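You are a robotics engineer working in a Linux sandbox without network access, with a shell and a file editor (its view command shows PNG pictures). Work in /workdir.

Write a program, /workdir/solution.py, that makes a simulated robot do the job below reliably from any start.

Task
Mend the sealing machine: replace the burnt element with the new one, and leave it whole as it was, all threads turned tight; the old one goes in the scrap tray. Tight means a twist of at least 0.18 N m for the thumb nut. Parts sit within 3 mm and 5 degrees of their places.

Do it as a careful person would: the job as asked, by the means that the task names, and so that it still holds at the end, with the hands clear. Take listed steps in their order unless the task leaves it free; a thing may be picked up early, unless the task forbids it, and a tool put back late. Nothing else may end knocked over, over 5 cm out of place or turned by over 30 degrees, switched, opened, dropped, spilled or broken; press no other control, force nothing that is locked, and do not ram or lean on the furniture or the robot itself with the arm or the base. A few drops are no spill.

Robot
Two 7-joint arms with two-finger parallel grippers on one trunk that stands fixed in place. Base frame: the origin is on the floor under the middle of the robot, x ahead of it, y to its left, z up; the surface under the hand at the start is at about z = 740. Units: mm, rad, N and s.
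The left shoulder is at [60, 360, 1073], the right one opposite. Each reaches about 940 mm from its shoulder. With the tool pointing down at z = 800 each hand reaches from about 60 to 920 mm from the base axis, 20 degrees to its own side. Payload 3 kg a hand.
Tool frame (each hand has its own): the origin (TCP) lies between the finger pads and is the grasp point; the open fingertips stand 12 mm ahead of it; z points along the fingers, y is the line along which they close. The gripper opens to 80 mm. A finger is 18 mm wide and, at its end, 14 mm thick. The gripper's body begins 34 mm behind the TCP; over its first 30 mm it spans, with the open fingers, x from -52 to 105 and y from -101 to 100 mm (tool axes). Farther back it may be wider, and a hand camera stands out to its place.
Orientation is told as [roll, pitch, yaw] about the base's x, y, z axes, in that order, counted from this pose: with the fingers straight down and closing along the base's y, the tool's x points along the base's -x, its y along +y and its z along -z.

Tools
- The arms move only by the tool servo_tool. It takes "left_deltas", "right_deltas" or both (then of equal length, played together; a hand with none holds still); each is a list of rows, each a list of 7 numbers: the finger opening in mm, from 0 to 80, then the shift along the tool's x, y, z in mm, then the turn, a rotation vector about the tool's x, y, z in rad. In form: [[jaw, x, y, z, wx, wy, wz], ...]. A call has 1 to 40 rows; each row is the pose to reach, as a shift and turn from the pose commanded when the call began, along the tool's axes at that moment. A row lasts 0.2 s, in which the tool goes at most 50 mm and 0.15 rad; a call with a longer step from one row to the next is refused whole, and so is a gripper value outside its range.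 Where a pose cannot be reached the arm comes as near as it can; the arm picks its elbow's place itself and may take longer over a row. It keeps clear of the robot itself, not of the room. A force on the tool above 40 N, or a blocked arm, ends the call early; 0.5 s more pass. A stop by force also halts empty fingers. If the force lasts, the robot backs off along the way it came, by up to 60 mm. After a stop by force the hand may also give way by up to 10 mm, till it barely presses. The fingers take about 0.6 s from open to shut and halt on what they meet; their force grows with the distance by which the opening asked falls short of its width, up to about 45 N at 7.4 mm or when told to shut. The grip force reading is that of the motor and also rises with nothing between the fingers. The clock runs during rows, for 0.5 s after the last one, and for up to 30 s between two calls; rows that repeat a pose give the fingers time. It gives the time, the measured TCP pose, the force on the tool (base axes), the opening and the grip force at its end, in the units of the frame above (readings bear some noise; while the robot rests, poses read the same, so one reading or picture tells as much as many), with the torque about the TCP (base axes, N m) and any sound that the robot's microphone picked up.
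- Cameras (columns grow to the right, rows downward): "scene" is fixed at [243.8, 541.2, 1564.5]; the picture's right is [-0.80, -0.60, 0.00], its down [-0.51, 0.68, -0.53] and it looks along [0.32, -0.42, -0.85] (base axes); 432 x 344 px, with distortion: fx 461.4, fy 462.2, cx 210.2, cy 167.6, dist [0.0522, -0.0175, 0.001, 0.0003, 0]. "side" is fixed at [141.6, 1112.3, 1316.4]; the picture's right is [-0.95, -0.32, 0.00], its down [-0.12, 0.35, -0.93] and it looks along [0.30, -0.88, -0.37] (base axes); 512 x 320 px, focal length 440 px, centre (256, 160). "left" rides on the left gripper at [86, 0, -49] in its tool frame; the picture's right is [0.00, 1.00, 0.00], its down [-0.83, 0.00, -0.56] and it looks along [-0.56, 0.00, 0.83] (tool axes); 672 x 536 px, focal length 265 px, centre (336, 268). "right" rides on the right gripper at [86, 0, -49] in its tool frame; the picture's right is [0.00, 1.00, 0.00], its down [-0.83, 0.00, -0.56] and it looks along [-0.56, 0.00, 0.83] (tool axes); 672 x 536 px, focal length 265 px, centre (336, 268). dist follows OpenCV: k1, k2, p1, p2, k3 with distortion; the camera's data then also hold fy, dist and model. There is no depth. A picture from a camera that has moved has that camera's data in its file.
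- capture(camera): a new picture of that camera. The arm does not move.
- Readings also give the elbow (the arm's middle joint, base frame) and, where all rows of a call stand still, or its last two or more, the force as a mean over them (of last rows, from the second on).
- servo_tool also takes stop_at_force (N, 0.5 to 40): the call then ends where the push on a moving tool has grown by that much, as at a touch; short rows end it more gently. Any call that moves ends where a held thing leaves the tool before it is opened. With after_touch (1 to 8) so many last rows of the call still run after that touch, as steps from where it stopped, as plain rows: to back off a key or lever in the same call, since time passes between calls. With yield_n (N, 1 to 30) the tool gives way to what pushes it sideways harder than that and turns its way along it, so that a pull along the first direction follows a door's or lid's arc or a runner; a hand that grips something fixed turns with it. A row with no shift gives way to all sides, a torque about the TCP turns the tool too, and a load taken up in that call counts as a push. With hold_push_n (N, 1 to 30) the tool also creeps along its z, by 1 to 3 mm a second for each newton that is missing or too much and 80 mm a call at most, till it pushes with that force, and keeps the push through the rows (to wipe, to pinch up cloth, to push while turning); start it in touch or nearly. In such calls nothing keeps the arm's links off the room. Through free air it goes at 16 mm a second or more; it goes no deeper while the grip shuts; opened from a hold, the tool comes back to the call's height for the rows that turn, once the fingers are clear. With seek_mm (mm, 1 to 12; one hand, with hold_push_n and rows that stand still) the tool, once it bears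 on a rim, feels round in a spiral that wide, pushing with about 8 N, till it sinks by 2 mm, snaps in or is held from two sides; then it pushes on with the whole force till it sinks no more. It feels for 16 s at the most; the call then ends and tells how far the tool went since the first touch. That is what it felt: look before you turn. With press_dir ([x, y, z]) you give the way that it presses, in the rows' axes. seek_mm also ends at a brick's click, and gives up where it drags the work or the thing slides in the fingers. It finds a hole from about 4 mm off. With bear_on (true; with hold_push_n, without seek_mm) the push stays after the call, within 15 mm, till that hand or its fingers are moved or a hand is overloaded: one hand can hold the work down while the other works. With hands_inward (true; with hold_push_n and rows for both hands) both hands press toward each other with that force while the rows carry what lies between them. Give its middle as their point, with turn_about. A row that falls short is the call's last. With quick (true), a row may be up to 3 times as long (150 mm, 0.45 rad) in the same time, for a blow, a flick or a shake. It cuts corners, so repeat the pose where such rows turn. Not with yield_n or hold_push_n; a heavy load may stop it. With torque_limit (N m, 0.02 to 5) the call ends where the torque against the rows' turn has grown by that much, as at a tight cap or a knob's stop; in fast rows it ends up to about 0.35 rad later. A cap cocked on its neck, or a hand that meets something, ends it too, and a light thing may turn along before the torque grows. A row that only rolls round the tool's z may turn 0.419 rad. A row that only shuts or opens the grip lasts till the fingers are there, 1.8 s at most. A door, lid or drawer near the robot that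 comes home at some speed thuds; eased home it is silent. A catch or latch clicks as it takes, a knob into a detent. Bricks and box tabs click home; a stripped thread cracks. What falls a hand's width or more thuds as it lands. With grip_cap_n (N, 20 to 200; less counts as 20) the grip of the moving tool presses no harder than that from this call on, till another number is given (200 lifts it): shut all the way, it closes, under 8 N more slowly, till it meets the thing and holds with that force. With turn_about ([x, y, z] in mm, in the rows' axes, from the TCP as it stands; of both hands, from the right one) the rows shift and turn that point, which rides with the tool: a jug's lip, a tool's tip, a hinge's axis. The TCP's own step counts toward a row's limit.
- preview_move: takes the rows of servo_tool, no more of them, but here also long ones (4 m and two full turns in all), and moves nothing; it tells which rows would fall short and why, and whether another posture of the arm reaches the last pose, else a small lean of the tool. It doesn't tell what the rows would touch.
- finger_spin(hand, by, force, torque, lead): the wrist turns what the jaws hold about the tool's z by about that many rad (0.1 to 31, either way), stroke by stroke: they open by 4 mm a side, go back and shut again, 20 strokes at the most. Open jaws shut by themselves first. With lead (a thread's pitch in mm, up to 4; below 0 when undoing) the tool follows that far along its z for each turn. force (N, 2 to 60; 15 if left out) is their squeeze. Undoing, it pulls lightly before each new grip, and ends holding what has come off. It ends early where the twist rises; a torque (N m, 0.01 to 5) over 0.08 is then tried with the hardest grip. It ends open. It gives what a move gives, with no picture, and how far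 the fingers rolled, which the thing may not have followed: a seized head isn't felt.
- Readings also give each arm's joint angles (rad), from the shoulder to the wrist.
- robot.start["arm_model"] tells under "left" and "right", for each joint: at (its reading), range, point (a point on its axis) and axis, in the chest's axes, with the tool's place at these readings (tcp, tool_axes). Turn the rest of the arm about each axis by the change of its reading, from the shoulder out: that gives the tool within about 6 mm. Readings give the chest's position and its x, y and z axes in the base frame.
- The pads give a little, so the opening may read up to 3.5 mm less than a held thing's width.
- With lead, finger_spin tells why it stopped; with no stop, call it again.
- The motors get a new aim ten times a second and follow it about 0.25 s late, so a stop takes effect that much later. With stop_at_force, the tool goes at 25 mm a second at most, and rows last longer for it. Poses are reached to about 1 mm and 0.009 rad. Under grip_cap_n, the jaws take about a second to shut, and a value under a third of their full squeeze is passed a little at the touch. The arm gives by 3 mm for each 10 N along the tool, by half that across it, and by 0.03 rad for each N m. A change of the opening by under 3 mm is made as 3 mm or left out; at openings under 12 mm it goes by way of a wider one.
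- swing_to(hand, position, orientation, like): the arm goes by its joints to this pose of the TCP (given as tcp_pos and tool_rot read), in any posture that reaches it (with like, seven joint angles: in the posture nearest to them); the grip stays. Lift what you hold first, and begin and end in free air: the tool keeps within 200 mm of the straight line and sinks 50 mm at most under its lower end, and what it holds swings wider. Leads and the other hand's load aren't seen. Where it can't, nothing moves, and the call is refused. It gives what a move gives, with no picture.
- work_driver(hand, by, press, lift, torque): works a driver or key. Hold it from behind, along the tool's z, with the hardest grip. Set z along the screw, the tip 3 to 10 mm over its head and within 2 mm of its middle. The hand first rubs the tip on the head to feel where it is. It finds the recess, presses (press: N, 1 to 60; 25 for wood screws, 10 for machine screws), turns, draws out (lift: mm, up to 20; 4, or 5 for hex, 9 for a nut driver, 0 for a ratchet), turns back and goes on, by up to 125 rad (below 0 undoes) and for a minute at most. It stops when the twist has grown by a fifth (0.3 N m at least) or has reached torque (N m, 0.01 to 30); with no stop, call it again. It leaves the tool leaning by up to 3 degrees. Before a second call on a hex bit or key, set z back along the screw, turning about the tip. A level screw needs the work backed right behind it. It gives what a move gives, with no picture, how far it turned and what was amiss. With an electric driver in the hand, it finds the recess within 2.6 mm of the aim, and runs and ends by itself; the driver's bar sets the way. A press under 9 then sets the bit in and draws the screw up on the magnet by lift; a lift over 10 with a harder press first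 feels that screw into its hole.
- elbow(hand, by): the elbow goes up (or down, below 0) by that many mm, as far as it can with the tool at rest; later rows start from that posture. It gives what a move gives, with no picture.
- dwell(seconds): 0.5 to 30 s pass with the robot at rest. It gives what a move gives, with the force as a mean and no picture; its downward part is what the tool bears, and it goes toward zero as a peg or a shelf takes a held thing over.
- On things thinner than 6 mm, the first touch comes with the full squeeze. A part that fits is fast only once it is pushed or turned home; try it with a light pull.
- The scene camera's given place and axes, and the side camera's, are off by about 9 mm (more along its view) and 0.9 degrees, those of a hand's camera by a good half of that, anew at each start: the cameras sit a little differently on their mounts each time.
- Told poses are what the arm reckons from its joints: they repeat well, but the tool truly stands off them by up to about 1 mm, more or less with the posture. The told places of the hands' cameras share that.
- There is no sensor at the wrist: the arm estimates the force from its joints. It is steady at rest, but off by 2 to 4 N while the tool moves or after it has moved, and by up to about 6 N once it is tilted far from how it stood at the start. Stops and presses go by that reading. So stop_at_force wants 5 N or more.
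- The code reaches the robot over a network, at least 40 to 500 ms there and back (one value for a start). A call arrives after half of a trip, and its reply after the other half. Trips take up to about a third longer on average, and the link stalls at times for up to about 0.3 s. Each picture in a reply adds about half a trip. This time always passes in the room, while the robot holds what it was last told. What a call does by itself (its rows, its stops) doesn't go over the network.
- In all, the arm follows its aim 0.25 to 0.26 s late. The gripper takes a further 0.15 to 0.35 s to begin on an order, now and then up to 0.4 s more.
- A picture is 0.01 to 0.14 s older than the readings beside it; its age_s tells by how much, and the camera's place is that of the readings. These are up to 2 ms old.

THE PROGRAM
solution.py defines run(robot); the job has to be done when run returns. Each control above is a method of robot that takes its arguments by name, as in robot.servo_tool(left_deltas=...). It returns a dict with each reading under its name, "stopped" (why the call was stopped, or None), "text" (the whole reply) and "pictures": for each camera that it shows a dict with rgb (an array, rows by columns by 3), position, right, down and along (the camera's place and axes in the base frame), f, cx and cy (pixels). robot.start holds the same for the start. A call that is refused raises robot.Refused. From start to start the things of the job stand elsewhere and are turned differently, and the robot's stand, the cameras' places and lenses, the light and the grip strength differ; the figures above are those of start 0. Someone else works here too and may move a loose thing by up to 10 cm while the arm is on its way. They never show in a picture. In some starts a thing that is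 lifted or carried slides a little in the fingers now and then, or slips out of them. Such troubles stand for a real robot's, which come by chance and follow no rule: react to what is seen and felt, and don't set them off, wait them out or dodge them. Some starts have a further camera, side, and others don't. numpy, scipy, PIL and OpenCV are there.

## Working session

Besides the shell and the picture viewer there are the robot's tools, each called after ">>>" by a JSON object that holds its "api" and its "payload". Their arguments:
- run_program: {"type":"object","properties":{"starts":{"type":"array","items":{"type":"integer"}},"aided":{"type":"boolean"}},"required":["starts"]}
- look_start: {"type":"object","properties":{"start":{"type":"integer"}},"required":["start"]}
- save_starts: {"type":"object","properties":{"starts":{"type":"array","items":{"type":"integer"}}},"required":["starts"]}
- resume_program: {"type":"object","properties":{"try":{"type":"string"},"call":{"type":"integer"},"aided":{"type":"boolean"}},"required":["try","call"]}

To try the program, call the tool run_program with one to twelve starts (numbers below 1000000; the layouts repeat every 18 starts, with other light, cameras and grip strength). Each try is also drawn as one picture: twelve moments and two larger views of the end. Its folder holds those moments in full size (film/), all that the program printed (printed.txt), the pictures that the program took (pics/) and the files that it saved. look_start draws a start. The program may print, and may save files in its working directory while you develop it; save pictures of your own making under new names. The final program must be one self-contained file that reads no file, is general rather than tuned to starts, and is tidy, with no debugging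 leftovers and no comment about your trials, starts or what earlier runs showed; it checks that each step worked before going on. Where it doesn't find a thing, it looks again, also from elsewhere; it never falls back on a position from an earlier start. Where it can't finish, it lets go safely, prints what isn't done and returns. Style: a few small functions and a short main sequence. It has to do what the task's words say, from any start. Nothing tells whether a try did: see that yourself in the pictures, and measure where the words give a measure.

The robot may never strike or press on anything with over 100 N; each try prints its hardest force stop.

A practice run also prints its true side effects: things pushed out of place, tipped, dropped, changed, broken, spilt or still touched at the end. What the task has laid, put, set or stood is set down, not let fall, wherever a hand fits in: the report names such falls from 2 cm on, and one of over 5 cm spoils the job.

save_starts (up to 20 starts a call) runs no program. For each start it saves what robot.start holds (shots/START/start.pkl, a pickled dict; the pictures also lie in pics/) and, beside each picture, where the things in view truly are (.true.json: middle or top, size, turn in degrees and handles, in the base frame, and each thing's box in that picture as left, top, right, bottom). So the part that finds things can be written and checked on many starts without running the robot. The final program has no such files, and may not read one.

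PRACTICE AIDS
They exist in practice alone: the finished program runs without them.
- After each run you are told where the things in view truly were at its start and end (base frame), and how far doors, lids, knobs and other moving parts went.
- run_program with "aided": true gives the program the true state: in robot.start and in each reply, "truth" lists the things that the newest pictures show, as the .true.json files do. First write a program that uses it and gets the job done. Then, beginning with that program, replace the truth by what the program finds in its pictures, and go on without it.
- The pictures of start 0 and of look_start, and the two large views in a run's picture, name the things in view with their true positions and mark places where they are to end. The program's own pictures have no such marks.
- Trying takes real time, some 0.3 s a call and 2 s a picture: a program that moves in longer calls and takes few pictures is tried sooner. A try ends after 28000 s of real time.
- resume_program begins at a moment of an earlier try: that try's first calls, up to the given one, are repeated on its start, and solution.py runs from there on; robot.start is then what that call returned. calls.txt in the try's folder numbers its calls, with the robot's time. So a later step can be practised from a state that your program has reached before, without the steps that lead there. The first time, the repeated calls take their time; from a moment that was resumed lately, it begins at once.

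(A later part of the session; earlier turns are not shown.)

```bash
cd /workdir; cat src/3_*; cat src/4_*
```

```text
# ---------------------------------------------------------------- pictures

CELL = 3
GRID = np.mgrid[150:990:CELL, -780:870:CELL, 0:1.0][..., 0].transpose(1, 2, 0)


def told_pose(picture):
    matrix = pose(*picture["position"])
    axes = np.c_[picture["right"], picture["down"], picture["along"]]
    matrix[:3, :3] = Rotation.from_matrix(axes).as_matrix()
    return matrix


class View:
    """One picture of a hand's camera."""

    def __init__(self, picture, hand):
        self.rgb, self.hand = picture["rgb"], hand
        self.focal, self.centre = picture["f"], np.array([picture["cx"], picture["cy"]])
        self.told = told_pose(picture)
        self.gripper = hand.pose, fingers(hand.width)
        shade = cv2.GaussianBlur(12 * np.sqrt(self.rgb.astype("f4") + 4), (0, 0), 0.7)
        self.slopes = [cv2.Sobel(shade, -1, *d) / 8 for d in ((1, 0), (0, 1))]

    @property
    def camera(self):
        return self.told @ self.hand.mount

    def project(self, points):
        """Pixels of points in the base frame, their depths, and whether they are in the picture."""
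        local = apply(inv(self.camera), points)
        depth = np.maximum(local[..., 2], 1)
        pixels = self.centre + self.focal * local[..., :2] / depth[..., None]
        inside = (depth > 15) & (np.abs(pixels - self.centre) < self.centre - 3).all(-1)
        return pixels, depth, inside

    def hidden(self, points, bodies):
        """Which points lie behind the gripper or behind bodies, a list of (pose, solids)."""
        hidden = np.zeros(len(points), bool)
        for place, solids in [self.gripper, *bodies]:
            local, eye = apply(inv(place), points), apply(inv(place), self.camera[:3, 3])
            for solid in solids:
                hidden[~hidden] = solid.hides(local[~hidden], eye)
        return hidden

    def colours(self, points, bodies=()):
        """Colours a, b and log brightness at a grid of points, and which of these are seen."""
        pixels, _, seen = self.project(points)
        seen[seen] = ~self.hidden(points[seen], bodies)
        red, green, blue = np.log(sample(cv2.blur(self.rgb, (2, 2)), pixels + 0.5) + 3.0).transpose(2, 0, 1)
        return red - green - self.hand.cast[0], blue - green - self.hand.cast[1], green, seen

    def outline(self, bodies, others):
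        """Points every few pixels along the visible edges of bodies, and the edges' directions."""
        eye = self.camera[:3, 3]
        ends = np.vstack([apply(place, solid.edges(apply(inv(place), eye)))
                          for place, solids in bodies for solid in solids])
        counts = np.ceil(norm(ends[:, 1] - ends[:, 0], axis=1) / 0.7).astype(int)
        steps = np.repeat((ends[:, 1] - ends[:, 0]) / counts[:, None], counts, axis=0)
        number = np.arange(len(steps)) - np.repeat(np.cumsum(counts) - counts, counts)
        points = np.repeat(ends[:, 0], counts, axis=0) + (number[:, None] + 0.5) * steps
        pixels, _, inside = self.project(points)
        run = np.cumsum(norm(self.project(points + steps)[0] - pixels, axis=1) * inside)
        keep = np.diff(run // 4, prepend=0) > 0
        keep[keep] = ~self.hidden(points[keep], [*bodies, *others])
        return points[keep], steps[keep]

    def probe(self, origin, points, steps, reach):
        """Edge strength across the outline, reach pixels both ways in steps of a half, and the
        pixels by which each outline point moves for each coordinate of the pose origin."""
        pixels, depth, _ = self.project(points)
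        plane = np.cross(points - self.camera[:3, 3], steps)
        plane /= norm(plane @ self.camera[:3, :2], axis=1, keepdims=True) + 1e-9
        across = plane @ self.camera[:3, :2]
        shift = plane @ origin[:3, :3] * (self.focal / depth)[:, None]
        motion = np.c_[shift, np.cross(apply(inv(origin), points), shift)[:, ::-1]]
        line = pixels[:, None] + np.arange(-2 * reach, 2 * reach + 1)[:, None] / 2 * across[:, None]
        along = across[:, None, ::-1] * [1, -1]
        gx, gy = [sum(sample(slope, line + k * along) for k in (-1.2, 0, 1.2)) / 3
                  for slope in self.slopes]
        nx, ny = across.T[..., None, None]
        strength = norm(gx * nx + gy * ny, axis=2) - 0.7 * norm(gy * nx - gx * ny, axis=2)
        return ndimage.white_tophat(np.maximum(strength, 0), (1, 15)), motion


def sample(image, pixels):
    return cv2.remap(image, pixels.astype("f4"), None, cv2.INTER_CUBIC)


def best_guess(strength, motion, spread):
    """The change of pose within spread that lays the most of the outline on edges."""
    middle = strength.shape[1] // 2
    blur = np.median(norm(motion * spread, axis=1)) / 6
    merit = ndimage.gaussian_filter1d(strength / (strength + 6), max(blur, 0.8), axis=1)
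    scaled = motion * (spread + 1e-6)
    leverage = (scaled @ inv(scaled.T @ scaled + 10 * np.eye(6)) * scaled).sum(1)
    leverage = np.minimum(leverage, 8 * leverage.mean())
    some = RANDOM.choice(len(motion), 400, p=leverage / leverage.sum())
    guesses = RANDOM.uniform(-1, 1, (2500, 6)) * spread
    index = np.clip(2 * motion[some] @ guesses.T + middle + 0.5, 0, 2 * middle).astype(int)
    return guesses[np.take_along_axis(merit[some], index, 1).sum(0).argmax()]


def nearest_edges(strength):
    """For each outline point, the offset in pixels of the likeliest edge, and trust in it."""
    offsets = (np.arange(strength.shape[1]) - strength.shape[1] // 2)[1:-1] / 2
    left, top, right = strength[:, :-2], strength[:, 1:-1], strength[:, 2:]
    peaks = np.where((top > left) & (top >= right), top, 0)
    best = np.arange(len(top)), (np.sqrt(peaks) * np.exp(-(offsets / 2.5) ** 2)).argmax(1)
    fine = (left - right)[best] / np.minimum((left - 2 * top + right)[best], -1e-6) / 4
    return offsets[best[1]] + np.clip(fine, -0.5, 0.5), np.clip((peaks[best] - 0.7) / 3, 0, 1)


def adjustment(strength, motion, spread, drift, width):
    """The small change of pose that lays the outline on the edges within about width pixels, and
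    how well each point then lies on one. drift is the change that was made before."""
    offsets, trust = nearest_edges(strength)
    change = np.zeros(6)
    for _ in range(6):
        weight = trust / (1 + ((offsets - motion @ change) / width) ** 2) ** 2 / 4
        change = np.linalg.solve(motion.T * weight @ motion + np.diag(spread ** -2),
                                 motion.T @ (weight * offsets) - drift / spread ** 2)
    return change, trust * np.exp(-(offsets - motion @ change) ** 4)


def fit(views, guess, pieces, spread, others=()):
    """Refine the pose of pieces, a list of (offset, solids), that is known to within spread.

    Returns the pose, and the share of the outline that lies on edges.
    """
    spread, place = np.array(spread, float), guess
    for reach, scale in (36, 1), (20, 0.5), (30, np.eye(6)[0]), (10, 0.2), (4, 1.5), (4, 0.8), (4, 0.5):
        bodies = [(place @ offset, solids) for offset, solids in pieces]
        outlines = [(view, *view.outline(bodies, others)) for view in views]
        probes = [view.probe(place, points, steps, reach) for view, points, steps in outlines if len(points) > 11]
        if not probes:
            return guess, 0
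        strength, motion = map(np.vstack, zip(*probes))
        if reach > 4:
            change = best_guess(strength, motion, spread * scale)
        else:
            change, hits = adjustment(strength, motion, spread, coords(inv(guess) @ place), scale)
        place = place @ pose(*change)
    say = motion[:, :2] ** 2 + 0.015 * (motion[:, :2] ** 2).mean()
    in_sight = len(hits) / sum(len(view.outline(bodies, [])[0]) for view in views)
    return place, np.sqrt(np.prod(hits @ say / say.sum(0))) * min(1, 2.5 * in_sight)


def candidates(view, thing, height, count=3):
    """Rough poses at which patches of the thing's colour and size lie at this height."""
    middle, half = (thing.low + thing.high)[:2] / 2, (thing.high - thing.low)[:2] / 2
    patches = np.ones(GRID.shape[:2], "f4")
    bottom, top = np.percentile(max(thing.solids, key=lambda s: s.volume).ends[..., 2], [0, 100])
    for z in (bottom, top) if top - bottom > 20 else (top,):
        a, b, light, seen = view.colours(GRID + [0, 0, height + z])
        contrast = ndimage.white_tophat(light, 17) - ndimage.black_tophat(light, 17)
        mask = ndimage.binary_closing(thing.colour(a, b, contrast) & seen, iterations=int(half[1] / 5))
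        patches *= ndimage.binary_fill_holes(mask)
    steps = np.arange(-int(norm(half) / CELL) - 5, int(norm(half) / CELL) + 6) * CELL
    stencil = np.dstack([*np.meshgrid(steps, steps, indexing="ij"), np.zeros((len(steps),) * 2)])
    yaws = np.arange(0, np.pi, 0.05) if thing.symmetry < 3 else [0]
    scores = []
    for yaw in yaws:
        beyond = (np.abs(apply(pose(yaw=-yaw), stencil)[..., :2]) - half).max(-1)
        inner, rim = beyond < 0, (beyond >= 0) & (beyond < 12)
        scores.append(cv2.filter2D(patches, -1, (inner / inner.sum() - rim / rim.sum()).astype("f4")))
    score, turn = np.max(scores, 0), np.argmax(scores, 0)
    for _ in range(count):
        cell = np.unravel_index(score.argmax(), score.shape)
        if score[cell] < 0.2:
            return
        for flip in (0, np.pi) if thing.symmetry == 1 else (0,):
            yield pose(*GRID[cell][:2], height, yaws[turn[cell]] - flip) @ pose(*-middle)
        score[norm(GRID - GRID[cell], axis=2) < 30] = 0



# ---------------------------------------------------------------- hands

CARRY, HIGH = 900, 1000
TO_TOOL = np.array([-1, 1, -1, -1, 1, -1])
WRIST = pose(z=230)
STROKE = 1.1


class Hand:
    """One arm with its gripper and camera.

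    mount is the camera's true pose against its told one, cast the table's colour in it.
    """

    def __init__(self, robot, name, side):
        self.robot, self.name, self.side = robot, name, side
        self.home, self.front = pose(386, 340 * side, 1110), np.array([430, 25 + 275 * side, CARRY])
        self.jaw, self.mount, self.cast = 80, np.eye(4), np.zeros(2)
        self.read(robot.start)
        self.bracket = inv(self.pose) @ told_pose(robot.start["pictures"][name])

    def read(self, reply):
        self.pose = pose(*reply[self.name + "_tcp_pos"], *reply[self.name + "_tool_rot"][::-1])
        self.width = reply[self.name + "_width"]
        self.joints = np.array(reply[self.name + "_joint angles"])

    def look(self):
        picture = self.robot.capture(camera=self.name)["pictures"][self.name]
        self.pose = told_pose(picture) @ inv(self.bracket)
        return View(picture, self)

    def posture(self, poses):
        """Distance from the shoulder, the yaw that suits the wrist best, and the turn from that."""
        x, y = poses[..., 0, 3] - 60, poses[..., 1, 3] - 360 * self.side
        easy = np.arctan2(y, x) - self.side * np.pi / 4
        return np.hypot(x, y), easy, wrap(np.arctan2(poses[..., 1, 0], poses[..., 0, 0]) - easy)

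    def slack(self, poses):
        """How far, roughly in mm, poses lie within the arm's range."""
        (reach, _, turn), lean = self.posture(poses @ WRIST), norm(poses[..., 2, :2], axis=-1)
        return np.minimum(240 - np.abs(reach - 540), 100 * (2.75 - np.abs(turn) - 2 * lean))

    def strain(self, poses):
        """How much too far poses lean toward the shoulder, which stretches the wrist out straight."""
        _, easy, _ = self.posture(poses)
        outward = easy + self.side * np.pi / 4
        return np.maximum(-0.15 - poses[..., 0, 2] * np.cos(outward) - poses[..., 1, 2] * np.sin(outward), 0)

    def unwound(self, place):
        """The coordinates of a pose, with the yaw as the wrist has to count it."""
        values, (_, easy, turn) = coords(place), self.posture(place)
        values[3] = easy + (turn if place is self.pose else np.clip(turn, -2.8, 2.8))
        return values

    def play(self, steps, jaws=None, **options):
        """Go through poses that are counted from the present one. Tells why it stopped, if so."""
        jaws = jaws or [self.jaw] * len(steps)
        shifts = [np.r_[s[:3, 3], Rotation.from_matrix(s[:3, :3]).as_rotvec()] for s in steps]
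        options[self.name + "_deltas"] = np.c_[jaws, shifts * TO_TOOL].tolist()
        reply = self.robot.servo_tool(**options)
        self.jaw = jaws[-1]
        self.read(reply)
        if "left the tool" in str(reply["stopped"]):
            self.read(self.robot.dwell(seconds=1))
            raise Trouble(f"a part slipped out of the {self.name} hand")
        return reply["stopped"]

    def path(self, goal, pace):
        """Poses on the straight way to goal, pace mm apart."""
        start, end = self.unwound(self.pose), self.unwound(goal)
        count = int(min(37, max(norm((end - start)[:3]) / pace, norm((end - start)[3:]) / 0.135))) + 1
        return np.array([pose(*values) for values in np.linspace(start, end, count + 1)[1:]])

    def move(self, goal, pace=45, **stops):
        """Go straight to goal, by pace mm a row. Only a move with stops may end short of it."""
        path = inv(self.pose) @ self.path(goal, pace)
        stopped = self.play([*path, path[-1], path[-1]], **stops)
        if not stops and (stopped or norm((self.pose - goal)[:3, 3]) > 15):
            raise Trouble(f"the {self.name} hand did not get through")
        if goal[2, 3] > CARRY - 5 and abs(self.joints[2]) > 0.22:
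            self.swing(self.pose)
        return stopped

    def swing(self, goal):
        """Go to goal by the joints and with the elbow upright, if the arm can.

        On straight ways the elbow drifts out sideways, most of all close to the trunk.
        """
        (_, easy, turn), values = self.posture(goal), coords(goal).tolist()
        like = self.joints * [0, 1, 0, 1, 0, 1, 0]
        like[[0, 6]] = np.array([-easy, turn]) * self.side - np.pi / 4
        try:
            self.read(self.robot.swing_to(hand=self.name, position=values[:3],
                                          orientation=values[:2:-1], like=like.tolist()))
        except self.robot.Refused:
            return False
        return True

    def rise(self, by, pace=15, **stops):
        return self.move(pose(z=by) @ self.pose, pace, **stops)

    def travel(self, goal):
        """Go to a goal in free air. Low ways that are long or turn much lead by the front."""
        if self.pose[2, 3] < CARRY - 15:
            self.rise(CARRY - self.pose[2, 3])
        start, end = self.unwound(self.pose), self.unwound(goal)
        far = norm((end - start)[:2]) > 160 or abs(end[3] - start[3]) > 0.7
        detour = [pose(*self.front, *values[3:]) for values in (start, end) if far and values[2] < HIGH]
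        for place in *detour, goal:
            if max(self.pose[2, 3], place[2, 3]) < HIGH or not self.swing(place):
                self.move(place)

    def settle(self, goal, span):
        """Correct place and yaw, till points span mm ahead and behind lie as close as they can."""
        for tolerance in np.arange(0.35, 1.3, 0.08):
            x, y, _, yaw = coords(inv(level(self.pose)) @ level(goal))[:4]
            if np.hypot(x, abs(y) + abs(yaw) * span) < tolerance:
                return
            self.move(level(self.pose) @ pose(x, y, 0, yaw) @ inv(level(self.pose)) @ self.pose)

    def feel_in(self):
        """Press down lightly and feel round, till what is held sinks into its place."""
        self.play([np.eye(4)] * 2, hold_push_n=8, seek_mm=3)

    def wiggle_down(self, depth):
        """Go down slowly while turning a little to and fro."""
        shares = np.r_[np.linspace(0, 1, 37), 1, 1]
        poses = [pose(z=-depth * s) @ self.pose @ pose(yaw=0.018 * np.sin(6 * np.pi * s)) for s in shares]
        self.play(inv(self.pose) @ poses, stop_at_force=12)

    def grip(self, opening, squeeze=200):
        self.play([np.eye(4)] * 2, [opening] * 2, grip_cap_n=squeeze)

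    def twirl(self, middle, turns, width):
        """Turn a nut anticlockwise, in short strokes to both sides of the pose middle."""
        strokes, sweep = round(abs(turns) * 2 * np.pi / STROKE), np.sign(turns) * STROKE
        stroke = [pose(yaw=-sweep * k / 3) for k in (0, 1, 2, 3, 3, 2, 1, 0)]
        self.grip(width + 8)
        self.move(middle @ pose(yaw=sweep / 2))
        self.settle(middle @ pose(yaw=sweep / 2), 0)
        for done in range(0, strokes, 5):
            count = min(5, strokes - done)
            if self.play(stroke * count, ([width + 8] * 4 + [0] * 4) * count, grip_cap_n=200):
                raise Trouble("the fingers were stopped at the nut")
            if abs(self.width - width) > 4:
                raise Trouble("the nut is not between the fingers")

    def wrench(self, torque):
        """Give a nut a last short turn and let go. Tells whether the twist rose to torque."""
        reply = self.robot.finger_spin(hand=self.name, by=0.7, force=45, torque=torque, lead=1)
        self.read(reply)
        self.jaw = self.width
        return "twist" in str(reply["stopped"])
```

```bash
cd /workdir; cat src/5_*; cat src/6_*
```

```text
# ---------------------------------------------------------------- the table

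def table_colour(view):
    a, b, _, seen = view.colours(GRID + [0, 0, TABLE])
    middle = seen & (np.abs(GRID[..., :2] - [600, 0]) < [150, 550]).all(-1)
    return view.hand.cast + [np.median(a[middle]), np.median(b[middle])]


def clearance(blocked, poses, low, high):
    """For each pose, how far a rectangle in its frame keeps from the blocked cells of the GRID."""
    distance = ndimage.distance_transform_edt(~blocked) - ndimage.distance_transform_edt(blocked)
    sides = [np.linspace(low[k], high[k], int((high[k] - low[k]) / 12) + 2) for k in (0, 1)]
    points = poses[:, :2] @ np.array(list(product(*sides, [0], [1]))).T
    cells = (points.transpose(1, 0, 2) - GRID[0, 0, :2, None, None]) / CELL
    return CELL * ndimage.map_coordinates(distance, cells, order=0).min(1)


class Chart:
    """Where a view shows the table bare, and where it shows something unknown standing."""

    def __init__(self, view, things):
        a, b, light, seen = view.colours(GRID + [0, 0, TABLE])
        tint = np.hypot(cv2.blur(a, (3, 3)), cv2.blur(b, (3, 3)))
        plain = seen & (tint < 0.08) & (ndimage.gaussian_gradient_magnitude(light, 1) < 0.04)
        areas, _ = ndimage.label(ndimage.binary_opening(plain, iterations=2))
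        self.bare = areas == np.bincount(areas[areas > 0]).argmax()
        self.things, self.tried = things, []
        boxes = [(t.pose, [block(*np.c_[t.low - 25, t.high + 25])]) for t in things]
        known = seen & view.hidden((GRID + [0, 0, TABLE]).reshape(-1, 3), boxes).reshape(seen.shape)
        ahead = self.bare & (np.abs(GRID[..., 1] - view.hand.front[1]) < 100)
        self.edge = np.percentile(GRID[ahead if ahead.any() else self.bare][:, 0], 0.5)
        unknown = ~self.bare & ~known & (GRID[..., 0] > self.edge + 20)
        self.unknown = ndimage.binary_opening(unknown, iterations=3)

    def room(self, hand, poses):
        """How much room the gripper, its camera and the wrist have in each of these poses."""
        tall, lowest = self.unknown.copy(), poses[0, 2, 3] + 29 - 100 * norm(poses[0, 2, :2])
        for thing in self.things:
            if thing.carrier is not hand and thing.pose[2, 3] + thing.high[2] > lowest:
                tall |= thing.covers(GRID)
        return np.min([clearance(tall, poses @ pose(z=50), (-33, -101), (52, 101)),
                       clearance(tall, poses @ pose(z=50), (-105, -25), (-33, 25)),
                       clearance(self.unknown, poses @ WRIST, (-33, -55), (52, 55)),
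                       hand.slack(poses)], 0)

    def headroom(self, poses, opening):
        """How far the gripper stays above all else in each of these poses."""
        tops = [thing.relief(GRID) for thing in self.things if not getattr(thing, "astray", False)]
        relief = ndimage.grey_dilation(np.max([*tops, TABLE + 60 * self.unknown], 0), 2)
        points = poses[:, :3, :3] @ underside(opening).T + poses[:, :3, 3:]
        cells = (points[:, :2].transpose(1, 0, 2) - GRID[0, 0, :2, None, None]) / CELL
        return (points[:, 2] - ndimage.map_coordinates(relief, cells, order=0, cval=TABLE)).min(1)

    def lets_through(self, part, poses):
        """Whether the hand can carry part through these poses, high above the known things."""
        return min(self.room(part.hand, poses).min(),
                   clearance(self.unknown, poses @ part.offset, part.low, part.high).min()) > 20

    def free_grip(self, part):
        """A pose and an opening with which the hand gets at part, however that lies."""
        middle, choices = pose(z=part.grip[2, 3]), []
        turns = part.turns() if part.symmetry > 1 else [np.eye(4), HALF_TURN]
        for turn, x in product(turns, np.unique(np.linspace(-1, 1, 5) * part.leeway)):
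            spot = part.pose @ turn @ pose(x) @ middle
            *place, pitch, roll = coords(spot)
            roll = np.clip(roll, -0.6, 0.6)
            for lean, share, lift in product((0, 0.3, -0.3, 0.55, -0.55), (1, 0.7, 0.4, 0), (0, 2, 4, 7)):
                cost = abs(x) / 20 + 8 * abs(lean) + 25 * abs(roll) * (1 - share) + lift
                if lift < part.high[2] - part.grip[2, 3] + 9:
                    choices.append((cost, pose(*place, pitch + lean, roll * share) @ pose(z=lift)))
        costs, poses = map(np.array, zip(*choices))
        costs += np.abs(part.hand.posture(poses)[2]) + 20 * part.hand.strain(poses)
        for opening in part.width + 20, part.width + 12, part.width + 6:
            free = (self.headroom(poses, opening) > 0.5) & (part.hand.slack(poses) > -40)
            if free.any():
                costs -= self.headroom(poses, opening + 10).clip(-2, 0)
                return poses[free][costs[free].argmin()], opening
        raise Trouble(f"the fingers cannot get at the {part.name}")

    def free_place(self, part):
        """A pose on the bare table at which part can be laid down and picked up again."""
        hand, taken = part.hand, ~self.bare
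        for thing in self.things:
            taken |= thing.covers(GRID) & (thing is not part)
        draws = RANDOM.uniform([250, 120, TABLE, -np.pi], [820, 760, TABLE, np.pi], (15000, 4))
        places = np.array([pose(*draw) for draw in draws * [1, hand.side, 1, 1]])
        grips, holds = places @ part.grip, places @ part.hold()
        on_the_way = grips.copy()
        on_the_way[:, :3, 3] = 0.7 * grips[:, :3, 3] + 0.3 * hand.front + [0, 0, CARRY]
        room = np.min([self.room(hand, grips), self.room(hand, holds), self.room(hand, on_the_way),
                       clearance(taken, places, part.low, part.high) - 10], 0)
        way = norm(places[:, :2, 3] - hand.front[:2], axis=1)
        turn = np.abs(hand.posture(places)[2]) + norm((places - part.pose)[:, :2, 0], axis=1)
        again = sum(norm((places - place)[:, :2, 3], axis=1) < 50 for place in self.tried)
        cost = 0.04 * way + 2 * turn + 200 * hand.strain(holds) + 10 * again
        if room.max() < -8:
            raise Trouble(f"there is no room for the {part.name}")
        self.tried.append(places[np.argmax(np.clip(room, None, 28) + 4 * np.clip(room, None, 0) - cost)])
        return self.tried[-1]


# ---------------------------------------------------------------- the job

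BED = 798
THREAD = 6
TIGHT = 0.25
FAINT, SEEN, SURE = 0.3, 0.42, 0.6
ROUGHLY = [20, 20, 10, 0.08, 0.015, 0.015]
LYING = [20, 12, 2, 0.08, 0.015, 0.015]
FALLEN = [12, 10, 10, 0.08, 0.13, 0.3]
CLOSELY = [3, 3, 0.5, 0.02, 0.003, 0.003]
PERCHED = [4, 4, 6, 0.03, 0.06, 0.02]
HELD = [1.5, 0.6, 1, 0.006, 0.012, 0.006]
SLID = [8, 1, 5, 0.01, 0.1, 0.01]
ASKEW = [6, 3, 5, 0.02, 0.2, 0.3]


def persist(action, *arguments, tries=10):
    """Call action, and again when it meets with trouble."""
    for left in reversed(range(tries)):
        try:
            return action(*arguments)
        except Trouble as trouble:
            if not left:
                raise
            print(f"Trying again: {trouble}.")


class Bench:
    """The two hands, and all that is known of the things before them."""

    def __init__(self, robot):
        self.hands = left, right = Hand(robot, "left", 1), Hand(robot, "right", -1)
        self.machine = Thing("machine", MACHINE, "blue", BED, symmetry=1)
        self.tray = Thing("scrap tray", TRAY, "red")
        self.rest = Thing("spares rest", [block(110, 25, (0, 16))], "orange")
        self.arm = Part("press arm", ARM, "blue and black", right, pose(z=13, yaw=np.pi), 30,
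                        pose(-5, 0, 25), 32, leeway=15, symmetry=1)
        self.nuts = [Part("thumb nut", NUT, "brass", hand, pose(x, 0, 5 + THREAD, yaw), 10,
                          pose(z=14.5), 24.6, leeway=0, symmetry=8)
                     for hand, x, yaw in ((right, 117, np.pi), (left, -117, 0))]
        self.frame = Part("clamp frame", FRAME, "steel", left, pose(z=2), 19, pose(-28, 0, 14), 47.6)
        self.cover = Part("tape cover", COVER, "orange", left, pose(), 12, pose(z=16), 20.7, squeeze=20)
        self.old = Part("burnt element", ELEMENT, "dark", right, HALF_TURN, 14, pose(z=14.5), 13.3,
                        squeeze=20)
        self.new = Part("new element", ELEMENT, "white", left, pose(), 14, pose(-12, 0, 14.5), 13.3,
                        squeeze=20, height=TABLE + 16)
        self.parts = [self.arm, *self.nuts, self.frame, self.cover, self.old, self.new]
        for part in self.parts[:-1]:
            part.carrier, part.offset = self.machine, part.seat @ pose(z=-THREAD * (part in self.nuts))
        self.chart = None

    def known(self):
        return [t for t in (self.machine, self.tray, self.rest, *self.parts) if t.offset is not None]

    def borne_by(self, carrier):
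        return [part for part in self.parts if part.carrier is carrier]

    def pieces(self, thing):
        """Offsets and solids of thing and of the parts that it bears."""
        return [(np.eye(4), thing.solids)] + [(part.offset, part.solids) for part in self.borne_by(thing)]

    # ------------------------------------------------------------ finding things

    def bodies(self, but):
        return [(thing.pose, thing.solids) for thing in self.known() if thing is not but]

    def match(self, views, thing, guess, spread):
        """Fit thing to views. The press arm has much the same outline upside down, but shows red."""
        place, quality = fit(views, guess, self.pieces(thing)[:1], spread, self.bodies(but=thing))
        for view in views if thing is self.arm else ():
            *colours, seen = view.colours(apply(place, ARM_BACK), [(place, ARM)])
            quality *= 1 - np.mean(seen & COLOURS["red"](*colours))
        return place, quality

    def likely(self, thing, place):
        """Whether a free-standing thing can have got to place."""
        if thing.offset is None:
            return True
        if thing is self.machine:
            return place[:, 0] @ thing.pose[:, 0] > 0
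        return norm((place - thing.pose)[:2, 3]) < 220 and not any(
            other.covers(place[:3, 3]) for other in (self.machine, self.tray) if other is not thing)

    def sunk(self, part, place):
        """Whether a part on the machine would lie deeper at place than it can."""
        return part.carrier is self.machine and (
            apply(place, part.ends)[:, 2].min() < BED + part.seat[2, 3] - THREAD * (part in self.nuts) - 2.5)

    def spot(self, view, thing):
        """Look for a free-standing thing where it was, and then all over the picture."""
        matches = [] if thing.offset is None else [self.match([view], thing, thing.pose, CLOSELY)]
        if not matches or matches[0][1] < SURE:
            heights = {thing.height, TABLE} if thing is self.new else {thing.height}
            guesses = [guess for height in heights for guess in candidates(view, thing, height)]
            matches += [fit([view], guess, self.pieces(thing), ROUGHLY) if thing is self.machine
                        else self.match([view], thing, guess, LYING)
                        for guess in guesses + [place for place, _ in matches]]
        for place, quality in sorted(matches, key=itemgetter(1), reverse=True):
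            if quality > SEEN and self.likely(thing, place):
                thing.put(level(place, BED) if thing is self.machine else thing.nearest(place, thing.pose))
                return True
        return False

    def spot_fallen(self, views, part):
        """Look for a part that may lie on other things, or lean on them, or have rolled over."""
        middle = pose(z=part.high[2] / 2)
        leans = (0, 0), (0.22, 0), (-0.22, 0), (0, 0.4), (0, -0.4), (0, 0.8), (0, -0.8)
        guesses = [guess @ middle @ pose(0, 0, 0, 0, *lean) @ inv(middle)
                   for view, height in product(views, (TABLE, TABLE + 22, TABLE + 44, BED + 9))
                   for guess in candidates(view, part, height, 2) for lean in leans
                   if norm((guess - part.pose)[:2, 3]) < 260]
        matches = [self.match(views, part, guess, FALLEN) for guess in [part.pose, *guesses]]
        place, quality = max(matches, key=itemgetter(1))
        if quality > SEEN:
            part.put(self.match(views, part, place, CLOSELY)[0])
        return quality > SEEN

    def refine(self, view, thing, spread, wider=None, guesses=()):
        """Measure a thing's pose. If in doubt, try other guesses too, with a wider spread."""
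        place, quality = self.match([view], thing, thing.pose, spread)
        for guess in guesses if quality < SURE else ():
            rival, merit = self.match([view], thing, guess, wider)
            if merit - 0.1 > quality and not self.sunk(thing, rival):
                place, quality = rival, merit - 0.1
        if thing is self.machine and quality > FAINT:
            thing.put(level(place, BED))
        elif quality > SEEN:
            thing.put(place, thing.carrier)
        else:
            return False
        return True

    def measure(self, view, thing):
        if not self.refine(view, thing, CLOSELY, PERCHED, [thing.pose] * (thing is not self.machine)):
            raise Trouble(f"the {thing.name} is not where it was")

    def inspect(self, part, spread):
        """Measure how part lies in the fingers: it may have slid or swung in them."""
        view = part.hand.look()
        swings = [part.hand.pose @ pose(pitch=0.15 * k) @ part.offset for k in range(-3, 4)]
        self.refine(view, part, HELD, spread, swings)

    def search(self, hand, thing):
        """Look for thing from high up, from one place after another."""
        lookouts = [hand.home, pose(386, 120 * hand.side, 1110), pose(560, 300 * hand.side, 1080),
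                    pose(520, 120 * hand.side, 1080, -0.6 * hand.side)]
        for lookout in lookouts[1:] + lookouts[:1] if thing is self.machine else lookouts:
            hand.travel(lookout)
            view = hand.look()
            if self.spot(view, thing):
                return view
        raise Trouble(f"the {thing.name} is not to be seen")

    def locate(self, hand, thing, stand):
        """Find thing from close by. stand is where the hand looks from, in the thing's frame."""
        for _ in range(4):
            expected = thing.pose
            hand.travel(level(expected @ stand, CARRY))
            view = hand.look()
            if not self.spot(view, thing):
                self.search(hand, thing)
            elif thing.apart(expected, thing.pose) < 25:
                self.measure(view, thing)
                return view
        raise Trouble(f"the {thing.name} is not seen clearly")

    def find(self, part, stand):
        """Find a loose part. Unless it is seen to lie upright, it counts as astray."""
        part.astray = True
        self.locate(part.hand, part, stand)
        part.astray = False

    def calibrate(self, hand):
        """Find how the camera truly sits, from views of the machine from opposite sides."""
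        machine, marks = self.machine, [[117, 0, 0], [-117, 0, 0], [0, 60, 0], [0, -60, 0]]
        views = [self.search(hand, machine)]
        for yaw in np.pi / 2, -np.pi / 2:
            hand.move(machine.pose @ pose(z=127, yaw=yaw))
            views.append(hand.look())
            if not self.spot(views[-1], machine):
                raise Trouble("the machine is not where it was")

        def mismatch(values):
            mount, place = pose(*values[:6]), machine.pose @ pose(*values[6:8], 0, values[8])
            gaps = [weight * apply(view.told @ mount @ sight - place, marks).ravel()
                    for view, sight, weight in zip(views, sights, (0.3, 1, 1))]
            return np.r_[np.concatenate(gaps), values[:6] / [20, 20, 20, 0.03, 0.03, 0.03]]

        for spread in ROUGHLY, [2, 2, 2, 0.01, 0.005, 0.005]:
            sights = [inv(v.camera) @ fit([v], machine.pose, self.pieces(machine), spread)[0] for v in views]
            result = least_squares(mismatch, np.zeros(9), x_scale="jac")
            hand.mount = pose(*result.x[:6])
            machine.put(machine.pose @ pose(*result.x[6:8], 0, result.x[8]))
        if np.abs(result.fun[:-6]).max() > 1.5:
            hand.mount = np.eye(4)
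            raise Trouble("the views of the machine do not agree")

    def survey(self):
        self.withdraw()
        for hand, thing in zip(self.hands, (self.new, self.tray)):
            view = hand.look()
            hand.cast = table_colour(view)
            hand.front[0] = np.clip(Chart(view, []).edge + 110, 420, 560)
            persist(self.calibrate, hand)
            self.search(hand, thing)
            hand.travel(hand.home)
        self.rest.put(level(self.new.pose, TABLE))

    # ------------------------------------------------------------ handling parts

    def withdraw(self):
        """Take the hands that bear no part out of the way, and open them."""
        for hand in self.hands:
            if any(map(self.holds, self.borne_by(hand))):
                continue
            if hand.jaw < hand.width - 2:
                hand.grip(hand.width + 8)
            if norm(hand.pose - hand.home) > 10:
                hand.travel(hand.home)
            if hand.jaw < 80:
                hand.grip(80)

    def holds(self, part):
        """Whether part is in the fingers. One that has slipped out is to be sought below them."""
        if part.carrier is part.hand and part.hand.width < 5:
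            self.lose(part)
        return part.carrier is part.hand

    def lose(self, part):
        part.put(level(part.pose, TABLE))
        part.astray = True

    def grasp_pose(self, part):
        """The hand's pose on a part. A nut is always gripped at the height of its thread's end."""
        grasp = part.pose @ part.grip
        if part.carrier is self.machine:
            return level(grasp, max(grasp[2, 3], BED + (part.seat @ part.grip)[2, 3]))
        return level(grasp)

    def approach(self, hand, grasp, opening):
        """Bring the open fingers to just above grasp."""
        above = grasp @ pose(z=max(38, BED + 24 - grasp[2, 3]))
        hand.jaw = opening
        hand.move(level(above, max(above[2, 3], CARRY - 20)))
        hand.move(above, 20)

    def reach_for(self, part):
        """Bring the open fingers round a part."""
        hand, stand = part.hand, part.grip @ pose(40 * (part in self.nuts))
        if part.carrier is self.machine:
            view = self.locate(hand, self.machine, part.seat @ stand)
            if not self.refine(view, part, CLOSELY, PERCHED, [part.pose]):
                self.lose(part)
                raise Trouble(f"the {part.name} is not in its place")
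        else:
            places = part.pose @ part.turns()
            room = np.minimum(self.chart.room(hand, places @ part.grip), 20)
            part.put(places[(room + 15 * (np.arange(len(room)) == 0)).argmax()])
            self.find(part, stand)
        self.approach(hand, self.grasp_pose(part), part.width + 20)
        self.measure(hand.look(), part)
        hand.move(self.grasp_pose(part), 3, stop_at_force=8)
        self.measure(hand.look(), part)
        miss = (hand.pose - self.grasp_pose(part))[:3, 3]
        if max(norm(miss[:2]), miss[2]) > 4:
            part.astray = part.carrier is None
            raise Trouble(f"the fingers did not get round the {part.name}")
        hand.settle(self.grasp_pose(part), 40)

    def lift(self, part, offset):
        """Raise a part that has been gripped, and that lies at offset in the fingers."""
        hand = part.hand
        if not -5 < hand.width - part.width < (10 if part.astray else 3) or hand.rise(3, 1, stop_at_force=18):
            hand.grip(hand.width + 12)
            part.astray = part.carrier is None
            raise Trouble(f"the {part.name} does not come up")
        if part.carrier is None and part.pose[2, 3] < TABLE + 8:
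            self.chart.bare |= part.covers(GRID, 30) & ~self.chart.unknown
        part.put(part.nearest(hand.pose @ offset, hand.pose), hand)
        hand.rise(part.entry, 3)
        hand.rise(CARRY - hand.pose[2, 3], 25)

    def take(self, part):
        if part.astray:
            return self.retrieve(part)
        self.reach_for(part)
        if part in self.nuts and part.carrier is self.machine:
            self.unscrew(part)
        else:
            part.hand.grip(0, part.squeeze)
        x, _, z = (inv(part.hand.pose) @ part.pose)[:3, 3]
        self.lift(part, inv(part.grip) if part in self.nuts else pose(x, 0, z))

    def look_round(self, part):
        """Find a part that has gone astray, from three sides of where it is thought to be."""
        hand, (x, y), views = part.hand, part.pose[:2, 3], []
        for yaw in hand.posture(part.pose)[1] + hand.side * np.pi / 4 + np.array([-1, 0, 1]):
            stands = np.array([pose(x, y, CARRY + 50, yaw) @ pose(-back) for back in (20, 60, 100)])
            hand.travel(stands[np.minimum(self.chart.room(hand, stands), 20).argmax()])
            views.append(hand.look())
        if not self.spot_fallen(views, part):
            self.search(hand, part)
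            raise Trouble(f"the {part.name} was not near by")
        seat = self.machine.pose @ part.seat
        if part.apart(seat, part.nearest(part.pose, seat)) < 7:
            part.put(part.nearest(part.pose, seat), self.machine)

    def retrieve(self, part):
        """Pick up a part that has gone astray, in whatever way the fingers get at it."""
        hand, (grasp, opening) = part.hand, self.chart.free_grip(part)
        hand.travel(level(grasp, CARRY))
        self.approach(hand, grasp, opening)
        hand.move(grasp, 3, stop_at_force=8)
        hand.grip(0, part.squeeze)
        self.lift(part, inv(grasp) @ part.pose)
        self.inspect(part, ASKEW)

    def bring(self, part, place, carrier):
        """Carry part to just above place."""
        hand, above = part.hand, place @ part.hold()
        above[2, 3] = CARRY
        (hand.move if self.chart.lets_through(part, hand.path(above, 30)) else hand.travel)(above)
        for height in part.entry + 8, part.entry + 2:
            self.inspect(part, SLID)
            if carrier and norm(coords(part.offset)[4:]) > 0.11:
                raise Trouble(f"the {part.name} has swung in the fingers")
            if hand.move(pose(z=height) @ place @ part.hold(), 5, stop_at_force=10):
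                raise Trouble(f"something is in the way of the {part.name}")

    def lower(self, part, place):
        """Lower part till it touches. Tells how far from the height of place it then is."""
        hand, goal = part.hand, place @ part.hold()
        hand.settle(goal, part.high[0])
        hand.rise((goal - hand.pose)[2, 3] - 8, 1, stop_at_force=6)
        return abs(hand.pose - goal)[2, 3]

    def insert(self, part, place):
        """Lower part into its seat, feeling for the way in. Tells whether it got there."""
        hand, goal = part.hand, place @ part.hold()
        if part is self.arm:
            hand.move(pose(z=27) @ goal, 2, stop_at_force=10)
            hand.settle(goal, part.high[0])
            hand.wiggle_down((hand.pose - goal)[2, 3] - 17)
            return self.lower(part, place) < 6.5
        gap = self.lower(part, place)
        for _ in range(2):
            if gap > 2.5:
                hand.feel_in()
                gap = abs(hand.pose - goal)[2, 3]
        return gap < 3.5

    def set_down(self, part, place, carrier=None):
        """Carry part to place, lower it till it rests there, and let go."""
        hand = part.hand
        self.bring(part, place, carrier)
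        if carrier is None:
            self.lower(part, place)
        if carrier and not self.insert(part, place) or not self.holds(part):
            hand.rise(part.entry, 4)
            raise Trouble(f"the {part.name} does not go down")
        hand.grip(hand.width + 10, part.squeeze)
        rolled = abs(coords(part.pose)[5]) > 0.35
        part.put(place, carrier)
        part.astray = rolled
        if part in self.nuts and carrier:
            self.run_down(part)
        hand.move(hand.pose @ pose(z=30), 10)

    def unscrew(self, nut):
        """Turn a nut till a light pull lifts it. It stays in the fingers."""
        hand, middle = nut.hand, self.grasp_pose(nut)
        turns = np.clip((nut.seat - nut.offset)[2, 3], 0, THREAD) + 0.4
        for _ in range(10):
            hand.twirl(middle, turns, nut.width)
            before = hand.pose
            hand.rise(3, 1, stop_at_force=12)
            if (hand.pose - before)[2, 3] > 1.6:
                return
            turns = 0.7
        raise Trouble("a thumb nut does not come off")

    def run_down(self, nut):
        """Screw a nut down till it all but bears: tightened alone, it would tip the frame up."""
        nut.hand.twirl(self.grasp_pose(nut), 0.5 - THREAD, nut.width)
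        nut.hand.grip(nut.width + 8)
        nut.offset = nut.seat @ pose(z=0.5 - THREAD)

    def check_seat(self, view, part):
        expected = part.offset
        self.measure(view, part)
        if part.apart(expected, part.offset) > 2.8:
            raise Trouble(f"the {part.name} does not sit right")

    # ------------------------------------------------------------ the steps

    def prepare(self, part):
        """Clear the bench of both hands, chart the table, and find part if it has gone astray."""
        self.withdraw()
        view = part.hand.look()
        self.chart = Chart(view, self.known())
        if part.astray:
            self.look_round(part)
            self.chart = Chart(view, self.known())

    def park(self, part):
        """Lay part on the table, where it is easy to pick up again."""
        if not self.holds(part):
            self.prepare(part)
            self.take(part)
        self.set_down(part, self.chart.free_place(part))
        if part.astray:
            raise Trouble(f"the {part.name} may not be upright yet")
        self.find(part, part.grip)

    def in_tray(self, part):
        ends = apply(part.pose, [part.low, part.high])
        return self.tray.covers(ends).all() and ends[:, 2].max() < TABLE + 24

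    def scrap(self, part):
        hand, tray = part.hand, self.tray
        spots = np.array([turn @ pose(x, 0, 4) for x in (0, 12, -12) for turn in tray.turns()])

        def room(grip):
            return np.minimum(self.chart.room(hand, tray.pose @ spots @ grip), 30)

        if not self.holds(part):
            self.prepare(part)
            if self.in_tray(part):
                return
            if not part.astray:
                part.grip = max((pose(x, 0, 14.5) for x in (0, 30, -30, 65)), key=lambda g: room(g).max())
            self.take(part)
        grip = inv(part.offset)
        self.locate(hand, tray, spots[room(grip).argmax()] @ grip)
        self.set_down(part, level(tray.pose, TABLE) @ spots[room(grip).argmax()])
        part.astray = True
        self.measure(self.locate(hand, tray, inv(tray.pose) @ hand.pose), part)
        if not self.in_tray(part):
            raise Trouble(f"the {part.name} is not in the tray")

    def refit(self, part):
        hand, stand = part.hand, part.seat @ part.grip @ pose(40 * (part in self.nuts))
        if self.holds(part) or part.astray:
            self.park(part)
        self.prepare(part)
        self.locate(hand, self.machine, stand)
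        self.take(part)
        self.set_down(part, self.machine.pose @ part.seat, self.machine)
        self.check_seat(self.locate(hand, self.machine, stand), part)

    def tighten(self, nut):
        if nut.carrier is not self.machine or (nut.seat - nut.offset)[2, 3] < THREAD - 2.8:
            self.refit(nut)
        self.withdraw()
        self.reach_for(nut)
        hand, middle = nut.hand, self.grasp_pose(nut)
        for _ in range(8):
            hand.twirl(middle, -0.5, nut.width)
            hand.grip(nut.width + 8)
            hand.move(middle @ pose(yaw=0.4))
            if hand.wrench(TIGHT):
                hand.move(middle)
                nut.offset = level(nut.offset, nut.seat[2, 3] - THREAD)
                return self.check_seat(hand.look(), nut)
        raise Trouble("a thumb nut does not get tight")

    def finish(self):
        """Put down whatever is still in the fingers, and take the hands away."""
        for part in filter(self.holds, self.parts):
            persist(self.park, part, tries=3)
        self.withdraw()


def run(robot):
    bench = Bench(robot)
    fittings = [bench.arm, *bench.nuts, bench.frame, bench.cover]
    steps = [(bench.park, part) for part in fittings] + [(bench.scrap, bench.old)]
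    steps += [(bench.refit, part) for part in [bench.new, *fittings[:0:-1]]]
    steps += [(bench.tighten, nut) for nut in bench.nuts] + [(bench.refit, bench.arm)]
    try:
        bench.survey()
        while steps:
            persist(*steps[0])
            steps.pop(0)
    except (Trouble, robot.Refused) as trouble:
        print(f"Stopped: {trouble}. Not done:", ", ".join(f"{s.__name__} the {p.name}" for s, p in steps))
    try:
        bench.finish()
    except (Trouble, robot.Refused) as trouble:
        print(f"The hands are not clear: {trouble}.")
```

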